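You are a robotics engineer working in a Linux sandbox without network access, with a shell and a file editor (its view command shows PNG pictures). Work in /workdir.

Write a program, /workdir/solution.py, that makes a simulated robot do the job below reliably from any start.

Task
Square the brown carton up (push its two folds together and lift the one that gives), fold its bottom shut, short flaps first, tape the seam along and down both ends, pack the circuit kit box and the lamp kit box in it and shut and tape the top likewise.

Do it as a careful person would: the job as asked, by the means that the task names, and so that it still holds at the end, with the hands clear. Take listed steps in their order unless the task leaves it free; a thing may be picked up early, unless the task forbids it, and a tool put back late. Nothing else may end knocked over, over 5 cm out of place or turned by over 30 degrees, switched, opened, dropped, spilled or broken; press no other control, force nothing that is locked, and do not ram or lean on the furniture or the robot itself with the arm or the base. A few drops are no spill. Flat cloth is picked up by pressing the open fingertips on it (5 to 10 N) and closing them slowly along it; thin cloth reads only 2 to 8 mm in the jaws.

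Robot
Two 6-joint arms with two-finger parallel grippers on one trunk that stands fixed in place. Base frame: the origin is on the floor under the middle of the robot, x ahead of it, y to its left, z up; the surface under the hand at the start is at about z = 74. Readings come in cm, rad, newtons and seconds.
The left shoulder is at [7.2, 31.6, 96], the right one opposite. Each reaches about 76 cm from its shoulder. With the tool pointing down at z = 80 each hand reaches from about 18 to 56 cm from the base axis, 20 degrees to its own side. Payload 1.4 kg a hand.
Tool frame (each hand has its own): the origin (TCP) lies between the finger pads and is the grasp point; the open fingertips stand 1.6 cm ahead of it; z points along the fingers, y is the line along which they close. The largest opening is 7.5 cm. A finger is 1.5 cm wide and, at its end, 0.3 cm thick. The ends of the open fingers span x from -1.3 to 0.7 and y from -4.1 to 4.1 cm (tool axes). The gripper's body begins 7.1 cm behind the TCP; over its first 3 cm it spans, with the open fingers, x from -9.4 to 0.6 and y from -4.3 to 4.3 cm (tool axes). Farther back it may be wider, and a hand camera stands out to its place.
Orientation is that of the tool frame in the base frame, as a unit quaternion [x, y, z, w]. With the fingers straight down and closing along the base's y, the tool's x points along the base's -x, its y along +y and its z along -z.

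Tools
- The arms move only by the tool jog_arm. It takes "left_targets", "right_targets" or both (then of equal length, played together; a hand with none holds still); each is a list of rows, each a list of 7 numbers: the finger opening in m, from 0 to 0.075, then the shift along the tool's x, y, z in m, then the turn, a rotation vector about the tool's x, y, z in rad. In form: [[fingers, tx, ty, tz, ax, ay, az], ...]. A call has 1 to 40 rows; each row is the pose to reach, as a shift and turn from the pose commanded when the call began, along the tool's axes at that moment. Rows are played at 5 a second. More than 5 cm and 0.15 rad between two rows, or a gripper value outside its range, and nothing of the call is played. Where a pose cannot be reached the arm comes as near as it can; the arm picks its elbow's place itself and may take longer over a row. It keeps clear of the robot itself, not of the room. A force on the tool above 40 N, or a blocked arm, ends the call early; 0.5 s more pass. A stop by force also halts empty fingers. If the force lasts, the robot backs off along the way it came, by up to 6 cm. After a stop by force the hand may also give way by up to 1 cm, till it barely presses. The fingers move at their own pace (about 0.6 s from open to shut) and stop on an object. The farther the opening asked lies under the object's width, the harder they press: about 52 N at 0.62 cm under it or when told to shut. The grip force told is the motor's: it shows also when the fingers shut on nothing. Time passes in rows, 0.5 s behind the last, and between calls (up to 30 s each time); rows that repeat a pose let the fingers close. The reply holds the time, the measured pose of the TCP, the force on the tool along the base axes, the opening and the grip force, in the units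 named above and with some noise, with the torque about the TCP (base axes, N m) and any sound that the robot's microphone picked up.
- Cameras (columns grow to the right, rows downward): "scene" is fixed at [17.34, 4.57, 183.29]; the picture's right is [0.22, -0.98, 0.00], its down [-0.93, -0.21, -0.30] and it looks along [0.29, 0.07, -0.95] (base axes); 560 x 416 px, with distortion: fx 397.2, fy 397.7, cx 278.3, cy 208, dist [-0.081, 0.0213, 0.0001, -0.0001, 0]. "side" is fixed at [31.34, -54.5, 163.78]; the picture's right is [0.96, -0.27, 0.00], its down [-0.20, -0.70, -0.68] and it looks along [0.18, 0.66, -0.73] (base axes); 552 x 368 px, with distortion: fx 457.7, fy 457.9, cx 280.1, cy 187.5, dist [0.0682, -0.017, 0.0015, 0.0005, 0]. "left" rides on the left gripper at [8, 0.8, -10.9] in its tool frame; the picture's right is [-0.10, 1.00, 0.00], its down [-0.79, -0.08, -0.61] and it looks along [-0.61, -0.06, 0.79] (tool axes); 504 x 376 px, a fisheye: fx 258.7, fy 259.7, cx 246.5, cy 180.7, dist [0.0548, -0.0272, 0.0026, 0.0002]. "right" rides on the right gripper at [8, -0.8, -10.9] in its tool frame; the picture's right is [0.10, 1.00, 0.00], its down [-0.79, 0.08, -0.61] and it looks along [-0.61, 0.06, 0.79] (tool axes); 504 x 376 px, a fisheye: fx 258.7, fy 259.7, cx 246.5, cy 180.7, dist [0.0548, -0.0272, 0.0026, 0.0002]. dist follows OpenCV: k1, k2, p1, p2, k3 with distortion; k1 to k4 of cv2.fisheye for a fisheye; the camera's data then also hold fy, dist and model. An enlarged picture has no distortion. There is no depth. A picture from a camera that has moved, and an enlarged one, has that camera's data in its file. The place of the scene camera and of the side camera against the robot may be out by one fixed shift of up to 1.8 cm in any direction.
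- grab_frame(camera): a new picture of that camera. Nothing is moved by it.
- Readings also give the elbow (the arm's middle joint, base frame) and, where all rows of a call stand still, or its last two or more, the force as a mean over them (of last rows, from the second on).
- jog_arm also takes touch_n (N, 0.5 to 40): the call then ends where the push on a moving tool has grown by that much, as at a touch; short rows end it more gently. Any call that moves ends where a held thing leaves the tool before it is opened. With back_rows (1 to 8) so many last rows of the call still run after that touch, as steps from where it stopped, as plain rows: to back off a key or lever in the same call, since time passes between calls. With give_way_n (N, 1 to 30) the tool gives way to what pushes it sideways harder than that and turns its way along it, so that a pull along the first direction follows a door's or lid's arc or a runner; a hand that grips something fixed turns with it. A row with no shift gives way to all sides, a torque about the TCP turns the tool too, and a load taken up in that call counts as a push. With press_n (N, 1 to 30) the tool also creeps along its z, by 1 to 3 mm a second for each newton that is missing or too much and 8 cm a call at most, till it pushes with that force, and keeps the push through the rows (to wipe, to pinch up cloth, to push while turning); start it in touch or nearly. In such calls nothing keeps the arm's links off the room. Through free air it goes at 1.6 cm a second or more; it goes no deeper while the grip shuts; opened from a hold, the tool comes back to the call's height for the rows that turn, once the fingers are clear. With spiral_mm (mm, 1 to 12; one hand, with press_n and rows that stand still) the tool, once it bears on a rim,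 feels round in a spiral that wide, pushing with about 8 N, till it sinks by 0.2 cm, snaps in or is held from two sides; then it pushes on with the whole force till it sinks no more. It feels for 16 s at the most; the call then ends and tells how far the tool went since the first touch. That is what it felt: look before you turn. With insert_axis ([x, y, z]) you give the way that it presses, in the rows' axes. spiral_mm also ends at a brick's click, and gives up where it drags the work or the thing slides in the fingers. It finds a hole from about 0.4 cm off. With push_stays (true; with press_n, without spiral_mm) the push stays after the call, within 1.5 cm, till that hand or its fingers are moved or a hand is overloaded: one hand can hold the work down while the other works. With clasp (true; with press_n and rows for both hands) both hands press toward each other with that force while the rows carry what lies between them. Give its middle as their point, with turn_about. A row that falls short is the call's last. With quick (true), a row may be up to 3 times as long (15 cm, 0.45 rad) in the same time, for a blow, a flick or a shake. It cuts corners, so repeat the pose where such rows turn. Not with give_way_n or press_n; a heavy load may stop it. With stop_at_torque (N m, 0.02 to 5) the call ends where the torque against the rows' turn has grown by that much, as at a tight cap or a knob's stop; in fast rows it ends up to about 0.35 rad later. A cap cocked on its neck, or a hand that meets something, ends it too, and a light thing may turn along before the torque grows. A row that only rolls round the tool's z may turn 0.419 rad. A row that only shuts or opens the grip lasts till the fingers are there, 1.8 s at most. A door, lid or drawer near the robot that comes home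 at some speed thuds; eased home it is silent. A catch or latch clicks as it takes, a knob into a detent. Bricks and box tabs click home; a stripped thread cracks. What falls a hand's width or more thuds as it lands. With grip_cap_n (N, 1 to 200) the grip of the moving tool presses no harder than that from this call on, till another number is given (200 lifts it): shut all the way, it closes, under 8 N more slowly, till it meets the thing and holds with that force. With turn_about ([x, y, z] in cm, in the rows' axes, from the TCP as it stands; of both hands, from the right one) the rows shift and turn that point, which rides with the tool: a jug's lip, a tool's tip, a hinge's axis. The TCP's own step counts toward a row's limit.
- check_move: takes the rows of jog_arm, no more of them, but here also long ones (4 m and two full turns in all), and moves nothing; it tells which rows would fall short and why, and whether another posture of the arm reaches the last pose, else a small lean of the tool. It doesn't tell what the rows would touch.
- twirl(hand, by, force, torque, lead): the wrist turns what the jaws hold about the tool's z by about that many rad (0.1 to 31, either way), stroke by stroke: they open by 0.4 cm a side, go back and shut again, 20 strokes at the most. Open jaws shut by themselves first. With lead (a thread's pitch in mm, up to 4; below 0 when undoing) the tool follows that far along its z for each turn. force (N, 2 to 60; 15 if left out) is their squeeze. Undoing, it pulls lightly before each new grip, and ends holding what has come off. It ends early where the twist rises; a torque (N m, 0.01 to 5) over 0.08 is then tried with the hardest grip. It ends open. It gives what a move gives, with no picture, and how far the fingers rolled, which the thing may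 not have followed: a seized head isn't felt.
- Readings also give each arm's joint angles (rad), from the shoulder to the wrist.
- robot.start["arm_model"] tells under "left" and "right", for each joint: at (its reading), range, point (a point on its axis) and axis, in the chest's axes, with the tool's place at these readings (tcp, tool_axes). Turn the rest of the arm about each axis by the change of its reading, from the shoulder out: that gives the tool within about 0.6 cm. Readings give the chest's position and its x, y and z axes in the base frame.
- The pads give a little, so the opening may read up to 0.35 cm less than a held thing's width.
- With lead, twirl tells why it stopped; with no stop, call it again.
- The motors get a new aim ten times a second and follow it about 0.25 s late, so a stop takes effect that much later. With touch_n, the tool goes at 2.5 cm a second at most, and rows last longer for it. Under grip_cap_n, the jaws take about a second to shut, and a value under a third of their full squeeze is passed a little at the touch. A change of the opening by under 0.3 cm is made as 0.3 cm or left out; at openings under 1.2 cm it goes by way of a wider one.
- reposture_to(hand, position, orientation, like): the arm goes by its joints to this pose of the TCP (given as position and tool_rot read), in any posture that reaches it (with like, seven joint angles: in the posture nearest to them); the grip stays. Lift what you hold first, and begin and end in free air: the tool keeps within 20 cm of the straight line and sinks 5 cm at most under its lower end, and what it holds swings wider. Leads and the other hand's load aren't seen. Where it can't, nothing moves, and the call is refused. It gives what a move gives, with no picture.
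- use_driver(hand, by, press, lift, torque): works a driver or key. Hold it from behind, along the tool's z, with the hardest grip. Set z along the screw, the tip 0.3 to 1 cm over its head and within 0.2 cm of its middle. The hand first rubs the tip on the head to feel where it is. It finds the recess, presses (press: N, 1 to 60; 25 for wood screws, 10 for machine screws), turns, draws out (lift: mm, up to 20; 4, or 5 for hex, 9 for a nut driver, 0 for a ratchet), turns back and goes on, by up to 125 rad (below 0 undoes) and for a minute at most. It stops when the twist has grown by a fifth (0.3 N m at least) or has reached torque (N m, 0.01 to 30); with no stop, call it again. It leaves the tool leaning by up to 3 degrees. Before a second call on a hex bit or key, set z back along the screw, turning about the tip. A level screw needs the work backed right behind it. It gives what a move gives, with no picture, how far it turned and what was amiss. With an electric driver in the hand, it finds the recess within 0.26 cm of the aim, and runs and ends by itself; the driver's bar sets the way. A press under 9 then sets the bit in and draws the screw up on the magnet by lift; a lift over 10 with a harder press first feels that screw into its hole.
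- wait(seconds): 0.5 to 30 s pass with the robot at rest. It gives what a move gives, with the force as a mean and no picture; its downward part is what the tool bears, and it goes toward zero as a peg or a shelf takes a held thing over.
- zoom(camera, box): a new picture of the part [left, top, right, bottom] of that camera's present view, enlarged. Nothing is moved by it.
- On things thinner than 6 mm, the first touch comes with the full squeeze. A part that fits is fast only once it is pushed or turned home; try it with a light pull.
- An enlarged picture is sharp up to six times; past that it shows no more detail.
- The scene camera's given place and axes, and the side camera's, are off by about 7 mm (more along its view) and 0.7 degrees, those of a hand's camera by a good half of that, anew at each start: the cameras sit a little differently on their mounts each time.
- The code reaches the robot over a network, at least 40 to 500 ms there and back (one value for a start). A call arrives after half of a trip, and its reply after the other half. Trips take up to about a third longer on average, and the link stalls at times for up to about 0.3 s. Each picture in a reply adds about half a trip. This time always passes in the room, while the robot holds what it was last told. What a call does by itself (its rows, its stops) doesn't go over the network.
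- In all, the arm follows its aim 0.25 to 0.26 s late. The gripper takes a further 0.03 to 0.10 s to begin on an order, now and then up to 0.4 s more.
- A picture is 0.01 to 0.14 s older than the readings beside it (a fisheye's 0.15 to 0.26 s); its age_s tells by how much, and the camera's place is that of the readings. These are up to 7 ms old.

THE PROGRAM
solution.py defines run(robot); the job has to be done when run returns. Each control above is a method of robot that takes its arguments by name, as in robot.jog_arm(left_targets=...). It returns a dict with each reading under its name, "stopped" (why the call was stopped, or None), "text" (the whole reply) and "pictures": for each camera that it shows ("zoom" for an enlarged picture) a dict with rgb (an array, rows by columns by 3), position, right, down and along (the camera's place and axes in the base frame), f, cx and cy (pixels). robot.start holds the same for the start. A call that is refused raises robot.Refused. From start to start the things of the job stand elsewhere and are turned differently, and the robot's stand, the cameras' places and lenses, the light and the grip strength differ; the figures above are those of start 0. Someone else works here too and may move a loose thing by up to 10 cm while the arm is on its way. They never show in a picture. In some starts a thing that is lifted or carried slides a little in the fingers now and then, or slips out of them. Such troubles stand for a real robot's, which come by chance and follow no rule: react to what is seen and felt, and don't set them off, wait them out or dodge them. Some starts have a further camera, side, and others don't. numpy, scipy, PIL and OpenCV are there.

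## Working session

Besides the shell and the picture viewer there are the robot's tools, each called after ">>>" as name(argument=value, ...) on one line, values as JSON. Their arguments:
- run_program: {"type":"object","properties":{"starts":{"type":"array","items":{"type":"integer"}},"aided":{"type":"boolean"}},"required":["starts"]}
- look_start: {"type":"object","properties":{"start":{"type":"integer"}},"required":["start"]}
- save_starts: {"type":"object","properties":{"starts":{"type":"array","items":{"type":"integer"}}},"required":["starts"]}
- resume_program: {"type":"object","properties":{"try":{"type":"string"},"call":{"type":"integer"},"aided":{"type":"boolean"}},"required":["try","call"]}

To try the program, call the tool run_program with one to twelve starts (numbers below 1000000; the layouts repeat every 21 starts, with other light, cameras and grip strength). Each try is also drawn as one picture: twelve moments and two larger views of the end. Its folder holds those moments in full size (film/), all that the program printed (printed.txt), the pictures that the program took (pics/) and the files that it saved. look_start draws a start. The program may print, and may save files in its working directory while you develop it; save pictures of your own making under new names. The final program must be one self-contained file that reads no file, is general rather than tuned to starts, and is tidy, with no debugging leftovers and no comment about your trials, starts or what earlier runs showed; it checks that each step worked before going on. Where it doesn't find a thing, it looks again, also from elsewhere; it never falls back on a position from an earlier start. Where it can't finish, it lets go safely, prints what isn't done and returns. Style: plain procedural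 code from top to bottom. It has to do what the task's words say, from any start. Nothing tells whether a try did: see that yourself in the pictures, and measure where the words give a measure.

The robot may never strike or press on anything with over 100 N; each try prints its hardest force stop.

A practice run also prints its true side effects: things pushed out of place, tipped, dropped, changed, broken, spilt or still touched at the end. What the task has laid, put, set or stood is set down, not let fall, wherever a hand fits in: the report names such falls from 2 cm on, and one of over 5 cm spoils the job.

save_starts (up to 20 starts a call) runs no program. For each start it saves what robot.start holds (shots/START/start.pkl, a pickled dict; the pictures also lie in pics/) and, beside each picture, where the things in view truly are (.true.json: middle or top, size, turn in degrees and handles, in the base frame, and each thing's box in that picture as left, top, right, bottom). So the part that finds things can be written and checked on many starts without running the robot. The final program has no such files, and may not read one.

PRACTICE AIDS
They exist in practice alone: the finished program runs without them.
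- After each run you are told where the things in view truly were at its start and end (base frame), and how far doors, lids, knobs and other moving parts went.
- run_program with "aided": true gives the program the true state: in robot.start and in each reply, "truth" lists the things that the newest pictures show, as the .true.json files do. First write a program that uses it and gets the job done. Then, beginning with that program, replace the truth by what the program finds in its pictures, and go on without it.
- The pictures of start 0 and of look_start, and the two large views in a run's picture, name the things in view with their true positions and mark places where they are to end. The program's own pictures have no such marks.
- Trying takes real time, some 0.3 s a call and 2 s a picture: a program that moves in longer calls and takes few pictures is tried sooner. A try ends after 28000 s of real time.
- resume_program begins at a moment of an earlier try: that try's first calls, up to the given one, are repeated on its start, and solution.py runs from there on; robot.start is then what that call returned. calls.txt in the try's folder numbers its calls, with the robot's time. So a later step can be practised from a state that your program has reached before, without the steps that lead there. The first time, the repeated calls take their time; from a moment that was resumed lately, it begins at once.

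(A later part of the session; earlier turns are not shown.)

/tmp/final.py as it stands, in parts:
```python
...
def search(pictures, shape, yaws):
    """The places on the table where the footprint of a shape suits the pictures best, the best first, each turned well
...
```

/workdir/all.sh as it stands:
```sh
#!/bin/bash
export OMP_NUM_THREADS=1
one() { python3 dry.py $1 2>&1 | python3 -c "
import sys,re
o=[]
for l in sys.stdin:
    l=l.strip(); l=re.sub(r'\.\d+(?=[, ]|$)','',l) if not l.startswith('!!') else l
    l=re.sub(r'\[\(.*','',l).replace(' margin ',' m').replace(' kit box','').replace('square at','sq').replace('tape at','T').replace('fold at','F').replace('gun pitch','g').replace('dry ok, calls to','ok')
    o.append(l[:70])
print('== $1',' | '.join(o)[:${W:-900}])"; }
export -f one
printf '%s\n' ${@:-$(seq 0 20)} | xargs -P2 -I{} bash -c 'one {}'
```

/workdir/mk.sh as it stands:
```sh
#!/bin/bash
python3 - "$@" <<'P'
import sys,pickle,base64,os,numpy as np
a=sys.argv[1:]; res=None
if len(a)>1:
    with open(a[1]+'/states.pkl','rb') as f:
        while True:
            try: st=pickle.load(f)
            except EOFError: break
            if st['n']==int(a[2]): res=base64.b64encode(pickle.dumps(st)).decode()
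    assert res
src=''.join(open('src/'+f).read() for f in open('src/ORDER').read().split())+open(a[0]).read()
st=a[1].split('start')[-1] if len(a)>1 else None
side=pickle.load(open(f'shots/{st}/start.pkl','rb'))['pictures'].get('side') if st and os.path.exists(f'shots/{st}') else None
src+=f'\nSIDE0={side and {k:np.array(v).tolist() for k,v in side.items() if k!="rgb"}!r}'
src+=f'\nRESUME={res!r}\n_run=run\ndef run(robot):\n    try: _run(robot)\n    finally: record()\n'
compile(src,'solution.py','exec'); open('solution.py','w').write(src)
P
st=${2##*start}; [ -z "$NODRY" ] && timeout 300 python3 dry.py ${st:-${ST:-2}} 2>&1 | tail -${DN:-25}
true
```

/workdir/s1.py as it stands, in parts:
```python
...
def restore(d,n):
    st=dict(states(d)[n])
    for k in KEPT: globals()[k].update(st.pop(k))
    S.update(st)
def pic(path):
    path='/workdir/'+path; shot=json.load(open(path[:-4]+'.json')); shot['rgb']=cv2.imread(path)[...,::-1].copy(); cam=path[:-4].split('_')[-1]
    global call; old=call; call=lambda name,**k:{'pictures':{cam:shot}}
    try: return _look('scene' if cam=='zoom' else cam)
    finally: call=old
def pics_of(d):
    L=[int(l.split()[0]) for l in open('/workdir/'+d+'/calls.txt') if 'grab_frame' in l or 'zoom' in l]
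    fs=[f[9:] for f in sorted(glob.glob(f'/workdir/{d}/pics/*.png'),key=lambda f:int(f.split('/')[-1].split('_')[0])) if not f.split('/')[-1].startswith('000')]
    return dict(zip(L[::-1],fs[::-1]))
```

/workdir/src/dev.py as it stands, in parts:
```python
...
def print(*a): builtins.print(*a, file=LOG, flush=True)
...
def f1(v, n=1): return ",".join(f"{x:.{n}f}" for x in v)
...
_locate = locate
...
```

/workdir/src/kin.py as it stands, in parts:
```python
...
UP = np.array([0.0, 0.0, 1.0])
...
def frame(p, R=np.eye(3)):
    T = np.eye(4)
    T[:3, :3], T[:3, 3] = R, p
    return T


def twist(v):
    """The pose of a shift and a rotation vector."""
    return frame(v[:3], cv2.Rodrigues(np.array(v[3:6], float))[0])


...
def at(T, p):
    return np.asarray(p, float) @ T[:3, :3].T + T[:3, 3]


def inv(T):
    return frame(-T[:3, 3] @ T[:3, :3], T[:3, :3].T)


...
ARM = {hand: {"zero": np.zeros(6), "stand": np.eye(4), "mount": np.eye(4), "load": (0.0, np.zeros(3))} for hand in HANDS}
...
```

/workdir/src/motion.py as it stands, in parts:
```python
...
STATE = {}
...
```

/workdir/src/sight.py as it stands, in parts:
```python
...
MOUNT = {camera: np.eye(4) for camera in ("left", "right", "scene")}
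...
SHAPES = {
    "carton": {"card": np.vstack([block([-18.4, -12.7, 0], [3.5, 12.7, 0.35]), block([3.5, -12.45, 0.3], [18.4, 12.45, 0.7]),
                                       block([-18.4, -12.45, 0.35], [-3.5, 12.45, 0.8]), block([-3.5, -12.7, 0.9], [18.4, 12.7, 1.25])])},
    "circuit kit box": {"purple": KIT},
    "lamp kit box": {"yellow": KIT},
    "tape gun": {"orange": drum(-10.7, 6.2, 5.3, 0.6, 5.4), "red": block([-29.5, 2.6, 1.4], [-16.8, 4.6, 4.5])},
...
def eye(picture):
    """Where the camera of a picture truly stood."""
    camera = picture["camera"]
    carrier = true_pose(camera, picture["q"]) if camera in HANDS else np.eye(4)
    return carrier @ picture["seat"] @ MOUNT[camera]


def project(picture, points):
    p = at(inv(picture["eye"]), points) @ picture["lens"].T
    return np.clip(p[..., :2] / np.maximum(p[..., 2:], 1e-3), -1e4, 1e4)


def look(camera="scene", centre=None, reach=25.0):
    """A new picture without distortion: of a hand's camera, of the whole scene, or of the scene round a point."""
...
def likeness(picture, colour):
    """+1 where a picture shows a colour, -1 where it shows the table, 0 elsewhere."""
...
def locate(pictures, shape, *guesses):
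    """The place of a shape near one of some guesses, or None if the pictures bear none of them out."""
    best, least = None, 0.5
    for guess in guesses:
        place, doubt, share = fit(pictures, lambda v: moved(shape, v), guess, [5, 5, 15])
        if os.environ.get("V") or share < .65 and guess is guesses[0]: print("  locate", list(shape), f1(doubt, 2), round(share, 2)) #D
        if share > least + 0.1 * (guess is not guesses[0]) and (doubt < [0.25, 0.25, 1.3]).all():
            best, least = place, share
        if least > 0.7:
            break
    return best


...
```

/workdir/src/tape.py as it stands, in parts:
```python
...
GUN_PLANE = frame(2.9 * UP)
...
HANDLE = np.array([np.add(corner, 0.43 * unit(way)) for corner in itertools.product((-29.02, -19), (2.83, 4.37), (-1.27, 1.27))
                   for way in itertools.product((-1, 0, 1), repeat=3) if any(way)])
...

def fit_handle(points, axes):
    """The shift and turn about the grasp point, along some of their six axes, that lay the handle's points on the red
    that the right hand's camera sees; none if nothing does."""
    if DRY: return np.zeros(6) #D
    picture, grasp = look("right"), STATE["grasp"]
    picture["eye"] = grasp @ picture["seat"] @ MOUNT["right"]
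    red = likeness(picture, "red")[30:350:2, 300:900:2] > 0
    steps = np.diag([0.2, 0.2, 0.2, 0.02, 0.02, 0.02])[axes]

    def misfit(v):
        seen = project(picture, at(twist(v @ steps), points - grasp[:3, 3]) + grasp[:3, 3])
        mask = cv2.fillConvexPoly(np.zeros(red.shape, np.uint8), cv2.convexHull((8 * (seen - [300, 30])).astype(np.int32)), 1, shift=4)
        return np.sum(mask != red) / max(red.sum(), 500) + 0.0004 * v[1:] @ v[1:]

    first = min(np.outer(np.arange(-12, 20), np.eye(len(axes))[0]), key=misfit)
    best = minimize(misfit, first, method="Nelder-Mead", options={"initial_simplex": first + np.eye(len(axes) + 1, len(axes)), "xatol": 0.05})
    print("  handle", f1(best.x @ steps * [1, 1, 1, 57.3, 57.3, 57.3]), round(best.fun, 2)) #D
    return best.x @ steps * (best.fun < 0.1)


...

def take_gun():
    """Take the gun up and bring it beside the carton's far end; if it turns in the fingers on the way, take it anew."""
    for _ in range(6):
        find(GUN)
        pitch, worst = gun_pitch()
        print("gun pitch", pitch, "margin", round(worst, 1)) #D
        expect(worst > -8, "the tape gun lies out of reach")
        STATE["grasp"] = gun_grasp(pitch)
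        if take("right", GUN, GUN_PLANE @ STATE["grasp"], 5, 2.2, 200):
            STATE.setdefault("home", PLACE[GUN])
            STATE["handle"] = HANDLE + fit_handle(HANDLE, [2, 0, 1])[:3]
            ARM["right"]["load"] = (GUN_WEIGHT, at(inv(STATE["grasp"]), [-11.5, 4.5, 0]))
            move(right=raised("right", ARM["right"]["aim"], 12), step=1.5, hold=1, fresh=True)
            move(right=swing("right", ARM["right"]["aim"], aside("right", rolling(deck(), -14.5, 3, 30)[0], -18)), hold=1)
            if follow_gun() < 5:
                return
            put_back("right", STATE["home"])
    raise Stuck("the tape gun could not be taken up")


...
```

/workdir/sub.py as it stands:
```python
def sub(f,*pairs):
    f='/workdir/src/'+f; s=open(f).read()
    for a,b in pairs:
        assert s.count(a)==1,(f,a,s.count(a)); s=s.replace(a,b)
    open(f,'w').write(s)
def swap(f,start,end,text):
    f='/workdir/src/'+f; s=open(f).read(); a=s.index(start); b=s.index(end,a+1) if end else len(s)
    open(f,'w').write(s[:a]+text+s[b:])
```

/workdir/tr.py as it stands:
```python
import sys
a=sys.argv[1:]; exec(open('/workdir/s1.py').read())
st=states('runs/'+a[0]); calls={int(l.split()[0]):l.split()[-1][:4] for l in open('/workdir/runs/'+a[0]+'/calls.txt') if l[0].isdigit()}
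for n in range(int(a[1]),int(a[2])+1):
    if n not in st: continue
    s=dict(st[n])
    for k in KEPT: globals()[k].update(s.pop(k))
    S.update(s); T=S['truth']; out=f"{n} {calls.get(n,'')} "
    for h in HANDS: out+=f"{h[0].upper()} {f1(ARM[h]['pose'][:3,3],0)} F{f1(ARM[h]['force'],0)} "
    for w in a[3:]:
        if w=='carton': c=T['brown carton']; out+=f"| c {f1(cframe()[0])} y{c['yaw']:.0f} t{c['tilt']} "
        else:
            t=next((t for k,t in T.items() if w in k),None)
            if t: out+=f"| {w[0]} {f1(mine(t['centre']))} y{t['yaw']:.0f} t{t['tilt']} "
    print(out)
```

```bash
cd /workdir && cp -r src old/src_110 && cat sub.py && python3 - <<'E'
exec(open('sub.py').read())
swap('tape.py','def fit_handle(','def take_gun(','''def fit_handle(points, *choices):
    """The shift and turn about the grasp point, along one of some choices of their six axes, that lay the handle's points
    on the red that the right hand's camera sees; none if nothing does."""
    if DRY: return np.zeros(6) #D
    picture, grasp = look("right"), STATE["grasp"]
    picture["eye"] = grasp @ picture["seat"] @ MOUNT["right"]
    red = likeness(picture, "red")[30:350:2, 300:900:2] > 0

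    def misfit(v, steps):
        seen = project(picture, at(twist(v @ steps), points - grasp[:3, 3]) + grasp[:3, 3])
        mask = cv2.fillConvexPoly(np.zeros(red.shape, np.uint8), cv2.convexHull((8 * (seen - [300, 30])).astype(np.int32)), 1, shift=4)
        return np.sum(mask != red) / max(red.sum(), 500) + 0.0004 * v[1:] @ v[1:]

    change, least = np.zeros(6), 0.12
    for axes in choices:
        steps, n = np.diag([0.2, 0.2, 0.2, 0.02, 0.02, 0.02])[axes], len(axes)
        first = min(np.outer(np.arange(-14, 20), np.eye(n)[0]), key=lambda v: misfit(v, steps))
        best = minimize(misfit, first, (steps,), "Nelder-Mead", options={"initial_simplex": first + np.eye(n + 1, n), "xatol": 0.05})
        print("  handle", f1(best.x @ steps * [1, 1, 1, 57.3, 57.3, 57.3]), round(best.fun, 2)) #D
        if best.fun < least:
            change, least = best.x @ steps, best.fun - 0.03
    return change


def follow_gun():
    """Allow for the gun's having turned or slid between the pads; tell whether it has just done so by much."""
    change = fit_handle(STATE["handle"], [4, 5], [2, 0, 1]) * [0, 0, 1, 0, 1, 0]
    pivot, held, before = frame(STATE["grasp"][:3, 3]), ARM["right"]["held"], STATE["grasp"]
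    STATE["grasp"] = pivot @ inv(twist(change)) @ inv(pivot) @ before
    held["grasp"] = held["grasp"] @ inv(before) @ STATE["grasp"] if False else GUN_PLANE @ STATE["grasp"] @ inv(before) @ inv(GUN_PLANE) @ held["grasp"]
    return abs(change[2]) > 0.8 or abs(change[4]) > 0.09


''')
sub('tape.py',('''held["grasp"] = held["grasp"] @ inv(before) @ STATE["grasp"] if False else GUN_PLANE @ STATE["grasp"] @ inv(before) @ inv(GUN_PLANE) @ held["grasp"]''','''held["grasp"] = GUN_PLANE @ STATE["grasp"] @ inv(GUN_PLANE @ before) @ held["grasp"]'''),
('''            STATE["handle"] = HANDLE + fit_handle(HANDLE, [2, 0, 1])[:3]
''','''            x, y, z = fit_handle(HANDLE, [2, 0, 1])[:3]
            STATE.update(handle=HANDLE + [x, y, 0], grasp=frame(-z * UP) @ STATE["grasp"])
'''),
('''            if follow_gun() < 5:
''','''            if not follow_gun():
'''),
('if it turns in the fingers on the way','if it shifts in the fingers on the way'))
sub('sight.py',('''        if share > least + 0.1 * (guess is not guesses[0]) and (doubt < [0.25, 0.25, 1.3]).all():
''','''        slack = 2.2 if share > 0.85 and shape.keys() <= {"purple", "yellow"} else 1
        if share > least + 0.1 * (guess is not guesses[0]) and (doubt / slack < [0.25, 0.25, 1.3]).all():
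'''))
E
grep -n "def twist" -A4 src/kin.py; grep -n "spin(" src/*.py | head; cat src/pack.py
```

```text
def sub(f,*pairs):
    f='/workdir/src/'+f; s=open(f).read()
    for a,b in pairs:
        assert s.count(a)==1,(f,a,s.count(a)); s=s.replace(a,b)
    open(f,'w').write(s)
def swap(f,start,end,text):
    f='/workdir/src/'+f; s=open(f).read(); a=s.index(start); b=s.index(end,a+1) if end else len(s)
    open(f,'w').write(s[:a]+text+s[b:])
45:def twist(v):
46-    """The pose of a shift and a rotation vector."""
47-    return frame(v[:3], cv2.Rodrigues(np.array(v[3:6], float))[0])
48-
49-
src/kin.py:30:def spin(axis, rad):
src/kin.py:36:    return spin(axis, np.radians(deg))
src/kin.py:86:    R1 = spin("z", q[0])
src/kin.py:87:    R2 = R1 @ spin("y", q[1])
src/kin.py:88:    R3 = R2 @ spin("y", q[2] - np.pi / 2)
src/kin.py:89:    R4 = R3 @ spin("y", q[3])
src/kin.py:90:    R5 = R4 @ spin("z", q[4])
src/kin.py:91:    R = R5 @ spin("x", q[5]) @ TOOL0
src/kin.py:105:    M = spin("z", -a1) @ T[:3, :3] @ TOOL0.T


# ---------------------------------------------------------------- moving the standing carton

def clasp(W, s, height, roll, out=0.0, force=0.0):
    """Both hands' fingertips on the long walls: at a small roll they hold the carton fast, at a large one it can swing."""
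    return {hand: (W @ tip([s, k * (7.7 + out), height], tool(-125 * k, 30, roll * k)), 0, force * (0.07 * UP - k * W[:3, 1])) for hand, k in SIGN.items()}


def together(*stations):
    return {hand: [station[hand] for station in stations] for hand in HANDS}


def close_in(*spot):
    travel(**{hand: way[:2] for hand, way in clasp(*spot, 4).items()})
    move(**clasp(*spot, 1), hold=1, learn=HANDS)
    settle(*HANDS, rounds=1, within=0.3)
    move(**together(clasp(*spot), clasp(*spot, 0, 12)), step=0.6, hold=2)


def back_out(*spot):
    move(**together(clasp(*spot), clasp(*spot, 3)), step=0.6)
    move(**{hand: raised(hand, way[0], 6) for hand, way in clasp(*spot, 7).items()}, fresh=True)


def turn_over():
    """Lift the carton between two fingertips under its middle, so that it swings over, and lay it on its bottom."""
    W = placed(*PLACE["carton"])
    close_in(W, -2.2, 9.6, 62)
    for s, height in ((-1.5, 12), (-1.5, 15), (-3, 18.5), (-11, 18.5), (-7, 15.5), (-3.5, 13), (-1, 10.5), (0, 8.8)):
        move(**clasp(W, s, height, 62, 0, 12), step=0.6, hold=1)
        if S.get("truth") and not DRY: b = S["truth"]["brown carton back wall"]; print(S["n"], "turn", f1(at(inv(W), cframe()[0])), f1(b["axis"], 2), *(f1(at(inv(W) @ ARM[h]["pose"], [-.3, 0, 1.6])) for h in HANDS)) #D
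    move(**clasp(W, 0, 8.4, 62, 0, 12), step=0.6)
    back_out(W, 0, 8.4, 62)
    set_carton(10.7, 0, 0, 0)


def line_up():
    """Slide the carton back to a good place for taping, if it has drifted from there."""
    now = gun_pitch()[1]
    if now > 3.5:
        return
    place, best = taping_place()
    A, B = placed(*PLACE["carton"]), placed(*place)
    spot, reach = choose([(cost, (0, STATE["top"] - depth, 35)) for cost, depth in ((0, 4), (4, 2.5))],
                         lambda spot, _: min(ease(hand, [clasp(W, *spot, 4)[hand][0] for W in (A, B)], 0, obstacles("carton")) for hand in HANDS))
    print("line up", f1(PLACE["carton"]), "margin", round(now), round(reach)) #D
    if best > now + 2 and reach > 0:
        close_in(A, *spot)
        for s in np.linspace(0, 1, 3 + int(np.dot(apart(A, B), [1, 15]) / 4))[1:]:
            move(**clasp(blend(A, B, s), *spot, 0, 12), step=0.6, hold=1)
        settle(*HANDS, rounds=2)
        back_out(B, *spot)
        PLACE["carton"] = place
        park(*HANDS)
        see_flaps(90, (90, 90), (46, 46))


def on_flap(W, side, pitch, h=3.5):
    """The right hand astride an upright long flap."""
    return W @ tip([4, 7.55 * side, h], tool(180, pitch))


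def slide(place):
    """Pinch an upright long flap and slide the carton to a place."""
    A, B = deck(), deck(place)
    if sum(apart(A, B)) < 0.1:
        return
    grips = [(abs(pitch - 60) / 15, (side, pitch)) for side in (-1, 1) for pitch in (45, 60, 75)]
    grip, easy = choose(grips, lambda g, least: ease("right", [on_flap(W, *g, h) for W in (A, B) for h in (3.5, 9)], 4, [], least))
    print("slide", grip, "margin", round(easy)) #D
    travel(right=(on_flap(A, *grip, 10), 4.5))
    move(right=on_flap(A, *grip), step=1.5, hold=1, learn=["right"])
    move(right=(on_flap(A, *grip), 0), hold=3)
    move(right=[on_flap(blend(A, B, s), *grip, 3.8) for s in np.linspace(0, 1, 7)[1:]], step=2, turn=0.08, hold=1)
    settle("right", rounds=2)
    move(right=[on_flap(B, *grip), (on_flap(B, *grip), 3)], hold=2)
    move(right=on_flap(B, *grip, 10), step=1.5)
    PLACE["carton"] = np.array(place, float)
    park("right")


# ---------------------------------------------------------------- packing

PITCHES = (88, 78, 68)


def in_carton(C, hand, pitch, across, height, tilt=0.0):
    """A hand that reaches into the open carton with its whole length inside the flaps."""
    k = SIGN[hand]
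    return C @ frame([-k * (0.45 + 0.16 * (90 - pitch)), across, height + 4.3], rot("x", tilt) @ tool(90 + 90 * k, pitch))


def way_in(C, hand, pitch, side):
    """From over the flaps down to the floor of the carton, on one side of it."""
    lower = ((0.5, 12, 10), (0.5, 7, 3), (1.5, 3, 5), (3.6, 0.6, 10)) if side > 0 else ((-1, 12, 5), (-2.6, 8, -4), (-2.8, 4, -7), (-2.8, 0.5, -7))
    return [in_carton(C, hand, pitch, *way) for way in ((2, 19.7, 24), *lower)]


def packing_ease(C, hand, pitch, least=-np.inf):
    return ease(hand, [way_in(C, hand, pitch, side)[i] for i, side in ((0, 1), (1, -1), (2, -1))], 5, [], least)


def packing_grasp(name, place, hands, least=-np.inf):
    """The best hand, pitch and grasp for taking a box from a place into the carton, and its ease."""
    A, others = placed(*place), obstacles(name)

    def grasp(pitch, flip):
        return kit_grasp(flip, pitch, 0.16 * (90 - pitch) - 0.5)

    def score(option, worst):
        hand, pitch, flip = option
        return min(hands[hand, pitch], ease(hand, [frame(z * UP) @ A @ grasp(pitch, flip) for z in (0, 5)], 7.5, others, max(worst, least)))

    (hand, pitch, flip), easy = choose([((90 - pitch) / 20, (hand, pitch, flip)) for hand, pitch in hands for flip in (0, 180)], score)
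    return hand, pitch, grasp(pitch, flip), easy


def seen_inside(name, hand, pitch):
    """Look into the carton from afar and from a hand over it; gives the points at the height of a packed box's top,
    in the carton's frame, where that box's colour is seen."""
    C, (colour,) = placed(*PLACE["carton"]), SHAPES[name]
    grid = np.mgrid[-11:11:0.5, -7.5:7.5:0.5, 6.9:7].transpose(1, 2, 3, 0)[:, :, 0]
    pictures = [look_at("carton")]
    travel(**{hand: (way_in(C, hand, pitch, 1)[0], 0)})
    pictures.append(look(hand))
    park(hand)
    if DRY: return np.zeros((300, 2)) #D
    for p in pictures: found = grid[sample(p, colour, at(C, grid)) > 0.3][:, :2]; print("  inside", name, len(found), f1(np.percentile(found, [3, 97], axis=0).T.ravel()) if len(found) else "") #D
    return grid[np.max([sample(picture, colour, at(C, grid)) for picture in pictures], axis=0) > 0.3][:, :2]


def carry_over(hand, goal):
    """Lift a box and bring it over the flaps, coming in from the side at their height; tell whether it got there."""
    start, held = ARM[hand]["aim"], ARM[hand]["held"]
    high, others = raised(hand, start, 20), obstacles(held["name"])
    side = np.sign(joints(hand, start)[0][0] - joints(hand, goal)[0][0])

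    def route(deg):
        beside = aside(hand, goal, side * deg)
        return [raised(hand, start, 8), high] + swing(hand, high, beside, 8) + swing(hand, beside, goal, 5)

    def score(deg, _):
        return 8 * min(1.5, *(min(distance(at(T @ inv(held["grasp"]), dots(KIT)), others), clear(hand, T, 5, others)) for T in route(deg)[1:-3]))

    deg, easy = choose([(deg / 30, deg) for deg in (10, 20, 30, 40, 50)], score)
    print("carry", deg, "margin", round(easy)) #D
    return not move(**{hand: route(deg)}, step=2.5, turn=0.09, hold=1, fresh=True)


def put_in(hand, pitch, side):
    """Set the box that a hand holds down in the carton; if it meets something there, put it back on the table."""
    if not carry_over(hand, frame(UP) @ way_in(placed(*PLACE["carton"]), hand, pitch, side)[0]):
        put_back(hand)
        park(hand)
        return
    track()
    way = way_in(placed(*PLACE["carton"]), hand, pitch, side)
    for i, T in enumerate(way):
        stopped = move(**{hand: T}, step=1, turn=0.05, hold=1, learn=[hand])
        show("in" if i else "over", [hand]); snap() #D
        if stopped or miss(hand)[2] > 1.3:
            move(**{hand: way[:i][::-1] + [frame(UP) @ way[0]]}, step=1, turn=0.05, fresh=True)
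            move(**{hand: swing(hand, ARM[hand]["aim"], aside(hand, ARM[hand]["aim"], -35 * SIGN[hand]))})
            put_back(hand)
            break
    else:
        move(**{hand: frame(-0.5 * UP) @ way[-1]}, step=0.5, hold=1, learn=[hand])
        ARM[hand].update(load=(0.0, np.zeros(3)), held=None)
        STATE.update(busy=None, width=0) #D
        move(**{hand: (ARM[hand]["aim"], 6.2)}, hold=3)
        show("let go", [hand]); snap() #D
        move(**{hand: [way[-1] @ frame([0, 0, -5]), (way[1], 3), (way[0], 0)]}, step=1.5, fresh=True, grip_cap_n=200)
    park(hand)


def pack():
    side, tried = 1, 0
    slide(packing_place(tried))
    for _ in range(14):
        left = [name for name in KITS if name not in STATE["packed"]]
        if not left:
            return
        see_flaps(0, (0, 0))
        C = placed(*PLACE["carton"])
        hands = {(hand, pitch): packing_ease(C, hand, pitch) for hand in HANDS for pitch in PITCHES}
        hands = {key: easy for key, easy in hands.items() if easy > min(3, max(hands.values()) - 1)}
        for name in left:
            find(name)
        left.sort(key=lambda name: -packing_grasp(name, PLACE[name], hands)[3])
        name, enough = left[0], min(8, max(hands.values()))
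        hand, pitch, grasp, easy = packing_grasp(name, PLACE[name], hands)
        print("pack", name, hand, pitch, "margin", round(easy), [(h[0], p, round(e)) for (h, p), e in hands.items()]) #D
        if easy < min(2, enough - 1):
            if not any(shift_kit(name, lambda name, spot: max(0, enough - packing_grasp(name, spot, hands)[3]), 5 - 5 * tried) for name in left):
                tried += 1
                slide(packing_place(tried))
        elif take_kit(hand, name, grasp):
            try:
                put_in(hand, pitch, side)
            except Dropped:
                after_drop(hand)
            see_flaps(0, (0, 0))
            inside = seen_inside(name, hand, pitch)
            if len(inside) > 100:
                side = -1 if np.median(inside[:, 1]) >= 0 else 1
                STATE["packed"].append(name)
                del PLACE[name]
    raise Stuck("the kit boxes could not be packed")


def standing_room(place, others):
    """How well the standing carton fits on the table at a place, and past the other things on its way there."""
    feet = [rim(blend(placed(*PLACE["carton"], 2), placed(*place, 2), s), 11.2, 7.7) for s in (0.35, 0.7, 1)]
    return min(2 * room(feet[-1]) + 10, 4 * distance(feet[-1], others), 4 * distance(np.vstack(feet), others) + 6)


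def folding_place(also=lambda place, least: 12):
    """Where the standing carton is best placed for its short flaps and for what else is to be done there, and how good that is."""
    others, now = obstacles("carton"), PLACE["carton"]

    def score(place, least):
        W, worst = deck(place), standing_room(place, others)
        for hand in HANDS:
            if worst > least:
                worst = min(worst, ease(hand, [on_short(W, hand, a)[0] for a in (-25, 90, 120)], 0, others, least))
        if worst > least:
            worst = min(worst, ease("right", [in_corner(W, 9, 9, 30, 7.5, 1.3)[0], in_corner(W, 6, 0, 48, 0, 0.3)[0]], 5, others, least))
        return min(worst, also(place, least)) if worst > least else worst

    options = [(4 + np.hypot(x - now[0], y - now[1]) / 10 + abs(yaw + 95) / 15, (x, y, yaw))
               for x in range(38, 53) for y in range(-22, 13, 2) for yaw in range(-125, -64, 10)]
    place, worst = choose([(0, tuple(now))] + options, score)
    print("fold at", f1(place), "margin", round(worst, 1)) #D
    return np.array(place, float), worst


def packing_place(tried):
    """At first a place where the left hand can pack; failing that, places for the right hand that leave room to fetch
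    boxes now on the left and now on the right."""
    if not tried:
        place, worst = folding_place(lambda place, least: packing_ease(placed(*place), "left", 78, least))
        if worst > 3:
            return place
    others = obstacles("carton")
    options = [(abs(y + (34, 12)[tried % 2]) / 2 + abs(x - 44) / 4 + abs(yaw + 180) / 20, (x, y, yaw))
               for x in range(38, 53, 2) for y in range(-40, -10, 2) for yaw in range(-200, -149, 10)]
    return np.array(choose(options, lambda place, least: min(standing_room(place, others), packing_ease(placed(*place), "right", 78, least)))[0], float)
```

```bash
cd /workdir && python3 tr.py 110_start67 415 447 carton gun | cut -c1-170; grep -n "heard" runs/110_start67/log.txt | tail -5; sed -n '/\[41[0-9]\]/,/\[427\]/p' runs/110_start67/log.txt | cut -c1-150 | tail -22
```

```text
415 jog_ L 49,-16,84 F-0,3,22 R 22,-17,97 F-3,-2,-5 | c 46.0,-19.0,79.2 y-5 t90 | g 26.2,-14.9,95.3 y-4 t89 
416 jog_ L 49,-16,84 F-0,4,22 R 22,-17,97 F-11,3,-2 | c 46.0,-19.0,79.2 y-5 t90 | g 26.4,-14.9,95.1 y-4 t89 
417 jog_ L 49,-16,84 F-0,4,21 R 23,-17,96 F-7,0,-2 | c 46.0,-19.0,79.2 y-5 t90 | g 26.8,-14.9,94.2 y-3 t89 
418 jog_ L 49,-16,84 F-2,3,21 R 23,-17,95 F-7,0,-1 | c 46.0,-19.0,79.2 y-5 t90 | g 27.1,-14.9,92.7 y-4 t89 
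419 jog_ L 49,-16,84 F-1,4,21 R 24,-17,95 F-7,1,-5 | c 46.0,-19.0,79.2 y-5 t90 | g 27.9,-14.9,93.3 y-3 t89 
420 jog_ L 49,-16,84 F7,2,18 R 25,-17,96 F-16,0,-6 | c 46.0,-19.0,79.2 y-5 t90 | g 28.8,-14.9,93.9 y-5 t88 
421 jog_ L 51,-15,84 F10,3,16 R 26,-18,97 F-20,2,-1 | c 46.0,-19.0,79.2 y-5 t90 | g 29.9,-15.1,94.2 y-7 t88 
422 jog_ L 52,-15,84 F12,2,14 R 28,-18,98 F-23,1,-1 | c 46.0,-19.0,79.2 y-5 t90 | g 30.9,-15.1,94.6 y-7 t88 
423 grab L 52,-15,84 F12,2,14 R 28,-18,98 F-23,1,-1 | c 46.0,-19.0,79.2 y-5 t90 | g 30.9,-15.1,94.6 y-7 t88 
424 jog_ L 51,-15,84 F4,5,18 R 22,-17,105 F-1,0,-8 | c 46.0,-19.0,79.2 y-5 t90 | g 26.8,-15.1,102.5 y-8 t86 
425 jog_ L 51,-15,85 F3,-0,16 R 26,-25,105 F-1,3,-6 | c 45.8,-20.8,79.2 y5 t90 | g 30.8,-24.5,102.8 y-29 t88 
426 jog_ L 50,-2,94 F5,-2,-2 R 26,-25,105 F-0,0,-6 | c 46.3,-21.6,79.2 y9 t90 | g 31.0,-24.7,102.7 y-29 t88 
427 jog_ L 50,-2,93 F1,0,-1 R 45,-43,85 F-6,2,-4 | c 62.2,-28.1,79.2 y99 t90 | g 49.8,-39.5,84.1 y13 t33 
428 repo L 50,-2,93 F0,-1,-1 R 45,-42,85 F-3,1,-1 | c 62.2,-28.1,79.2 y99 t90 | g 49.6,-39.5,84.0 y13 t32 
429 jog_ L 50,-2,93 F1,-0,0 R 46,-43,85 F-7,2,-4 | c 62.2,-28.1,79.2 y99 t90 | g 49.9,-39.6,84.2 y13 t32 
430 jog_ L 50,-2,93 F0,-0,0 R 46,-43,85 F2,-1,-2 | c 62.2,-28.1,79.2 y99 t90 | g 50.0,-39.6,84.1 y13 t33 
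431 jog_ L 50,-2,93 F-0,0,0 R 46,-43,84 F-0,-1,6 | c 62.2,-28.1,79.2 y99 t90 | g 49.9,-39.7,83.9 y13 t33 
432 repo L 50,-2,93 F-0,0,-0 R 46,-43,84 F2,-2,2 | c 62.2,-28.1,79.2 y99 t90 | g 49.9,-39.7,83.8 y13 t33 
433 repo L 50,-2,93 F-1,-1,-0 R 46,-43,84 F3,-1,2 | c 62.2,-28.1,79.2 y99 t90 | g 49.9,-39.7,83.8 y13 t33 
434 jog_ L 50,-2,93 F1,0,1 R 45,-42,84 F-3,0,6 | c 62.2,-28.2,79.2 y99 t90 | g 49.3,-39.4,83.6 y13 t32 
435 repo L 50,-2,93 F-0,0,-1 R 45,-42,84 F-7,2,-0 | c 62.2,-28.2,79.2 y99 t90 | g 49.3,-39.4,83.6 y13 t32 
436 jog_ L 50,-2,93 F1,-0,1 R 45,-42,84 F2,-1,7 | c 62.2,-28.2,79.2 y99 t90 | g 49.3,-39.4,83.6 y13 t32 
437 repo L 50,-2,93 F0,-1,1 R 45,-42,84 F-0,-0,2 | c 62.2,-28.2,79.2 y99 t90 | g 49.3,-39.4,83.6 y13 t32 
438 repo L 50,-2,93 F-1,0,-0 R 45,-42,84 F-1,0,1 | c 62.2,-28.2,79.2 y99 t90 | g 49.3,-39.4,83.6 y13 t32 
439 jog_ L 50,-2,93 F0,1,-0 R 45,-42,84 F7,-2,4 | c 62.3,-28.1,79.2 y100 t90 | g 49.3,-39.4,83.5 y13 t32 
440 repo L 50,-2,93 F-1,0,1 R 45,-42,84 F1,0,-1 | c 62.3,-28.1,79.2 y100 t90 | g 49.3,-39.4,83.5 y13 t31 
441 jog_ L 50,-2,93 F-1,0,0 R 45,-42,84 F-4,0,3 | c 62.3,-28.1,79.2 y100 t90 | g 49.3,-39.4,83.5 y12 t31 
442 repo L 50,-2,93 F-1,0,0 R 45,-42,84 F0,-1,2 | c 62.3,-28.1,79.2 y100 t90 | g 49.3,-39.4,83.5 y12 t31 
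443 repo L 50,-2,93 F-0,-0,0 R 45,-42,84 F-1,-0,3 | c 62.3,-28.1,79.2 y100 t90 | g 49.2,-39.4,83.4 y12 t31 
444 jog_ L 50,-2,93 F-1,0,0 R 45,-42,84 F-0,-0,2 | c 62.3,-28.1,79.2 y100 t90 | g 49.2,-39.4,83.4 y12 t31 
445 jog_ L 50,-2,93 F-0,-1,-0 R 45,-42,84 F-0,-1,2 | c 62.3,-28.1,79.2 y100 t90 | g 48.8,-38.9,83.5 y13 t34 
446 jog_ L 50,-2,93 F-2,-1,0 R 45,-43,95 F-0,-1,-2 | c 62.4,-28.0,79.2 y100 t90 | g 39.9,-38.3,78.6 y22 t90 
447 jog_ L 24,48,99 F0,-1,-1 R 24,-48,99 F3,-2,1 | c 62.4,-28.0,79.2 y100 t90 | g 39.9,-38.3,78.6 y22 t90 
127:[211] heard snap
[411] corner roller true 13.3,-2.4,-1.9 l50 read 12.9,-0.2,-2.4 l50 F-0,-1,-1 dc-0.1,0.3 z79.2 y-4 
[412] press -4.0 roller true 12.7,-2.3,-2.0 l52 read 12.0,0.1,-2.2 l52 F5,-2,-3 dc-0.1,0.3 z79.2 y-4 
[413] press -7.0 roller true 12.8,-2.4,-2.6 l49 read 11.7,0.1,-2.5 l51 F2,2,-5 dc-0.1,0.3 z79.2 y-4 
[414] press -9.0 roller true 12.7,-2.6,-2.7 l49 read 11.5,0.1,-2.6 l51 F8,-2,-4 dc-0.2,0.3 z79.2 y-4 
[415] press -11.0 roller true 12.6,-2.8,-2.5 l50 read 11.0,0.1,-2.3 l52 F3,2,-5 dc-0.4,0.4 z79.2 y-5 
[416] press -13.0 roller true 12.7,-3.0,-2.9 l49 read 10.9,0.0,-2.5 l51 F11,-3,-2 dc-0.4,0.4 z79.2 y-5 
[417] down roller true 12.7,-3.0,-4.0 l47 read 10.8,-0.1,-3.7 l50 F7,0,-2 dc-0.4,0.4 z79.2 y-5 
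[418] down roller true 12.7,-3.0,-5.6 l46 read 10.8,0.1,-5.3 l49 F7,-0,-1 dc-0.4,0.4 z79.2 y-5 
[419] tilt roller true 12.6,-3.2,-5.3 l43 read 10.8,-0.4,-5.1 l46 F7,-0,-5 dc-0.4,0.4 z79.2 y-5 
[420] tilt roller true 12.8,-2.9,-5.1 l39 read 11.2,-0.2,-5.0 l41 F15,1,-6 dc-0.5,0.4 z79.2 y-5 
[421] tilt roller true 13.1,-2.7,-5.2 l33 read 11.4,0.1,-5.1 l35 F21,-1,-1 dc-0.5,0.4 z79.2 y-5 
[422] tilt roller true 13.9,-2.7,-5.1 l26 read 12.1,0.0,-5.1 l28 F23,0,-1 dc-0.5,0.4 z79.2 y-5 
  handle 0.0,0.0,0.0,0.0,-31.7,-1.4 0.17
[427] ** tape gun slid in hand -1.5,-0.1,-2.5 tilt 33
```

```bash
cd /workdir && NODRY=1 ./mk.sh none.py && cat dry_sum.sh && R='Stopped|Trace|Error' ./dry_sum.sh 3 4 2>&1 | tail; cat > /tmp/t.py <<'E'
exec(open('/workdir/s1.py').read())
d='runs/110_start66'; P=pics_of(d)
restore(d,6)
whole=pic(P[6]); z=pic(P[7])
shape=SHAPES['circuit kit box']
g=search([whole],shape,np.arange(-180,0,6)); print(_locate([z],shape,*g))
d='runs/110_start67'; P=pics_of(d); restore(d,355); 
for n in (355,358):
    p=pic(P[n]); look=lambda c: p
    if n==355:
        x, y, z = fit_handle(HANDLE, [2, 0, 1])[:3]; STATE.update(handle=HANDLE + [x, y, 0], grasp=frame(-z * UP) @ STATE["grasp"])
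    else: print(follow_gun(), S['grasp'], ARM['right']['held']['grasp'])
E
python3 /tmp/t.py
```

```text
#!/bin/bash
W=1500 ./all.sh $@ > /tmp/all.txt 2>&1; python3 - <<'P'
import re,os
for l in sorted(open('/tmp/all.txt'),key=lambda l:int(l.split()[1])):
    p=l.strip().split(' | ')
    print(' | '.join([p[0]]+[re.sub(r' skew 0| left| circuit| lamp','',x) for x in p[1:] if re.match(os.environ.get('R','sq|shift|!!|Stop|no shift|Trace'),x)]+[p[-1][:12]])[:int(os.environ.get('C',500))])
P
== 3 sq 47,2,-90 -> 47,2,-90 m9 | ok 278
== 4 sq 47,-7,-116 -> 46,-8,-114 m10 | ok 275
[  48.66   28.3  -179.32]
  handle 0.1,0.1,-0.8,0.0,0.0,0.0 0.02
  handle 0.0,0.0,0.0,0.0,-14.9,0.0 1.0
  handle 0.0,0.0,-2.6,0.0,0.0,0.0 1.0
False [[ -0.97   0.     0.26 -19.  ]
 [  0.     1.     0.     3.6 ]
 [ -0.26   0.    -0.97   0.83]
 [  0.     0.     0.     1.  ]] [[ -0.97   0.     0.26 -19.  ]
 [  0.     1.     0.     3.6 ]
 [ -0.26   0.    -0.97   2.9 ]
 [  0.     0.     0.     1.  ]]
```

```bash
cd /workdir && cat > /tmp/t.py <<'E'
exec(open('/workdir/s1.py').read())
d='runs/110_start67'; P=pics_of(d); restore(d,355); 
p=pic(P[355]); look=lambda c: p
x, y, z = fit_handle(HANDLE, [2, 0, 1])[:3]; keep=dict(handle=HANDLE + [x, y, 0], grasp=frame(-z * UP) @ STATE["grasp"])
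restore(d,358); p=pic(P[358]); S.update(keep)
print(follow_gun(), S['grasp'], ARM['right']['held']['grasp'])
E
python3 /tmp/t.py
```

```text
  handle 0.1,0.1,-0.8,0.0,0.0,0.0 0.02
  handle 0.0,0.0,0.0,0.0,-23.0,0.9 0.15
  handle 1.3,-0.1,-2.4,0.0,0.0,0.0 0.06
True [[ -0.97   0.     0.26 -19.  ]
 [  0.     1.     0.     3.6 ]
 [ -0.26   0.    -0.97   3.24]
 [  0.     0.     0.     1.  ]] [[ -0.97   0.     0.26 -19.  ]
 [  0.     1.     0.     3.6 ]
 [ -0.26   0.    -0.97   5.31]
 [  0.     0.     0.     1.  ]]
```

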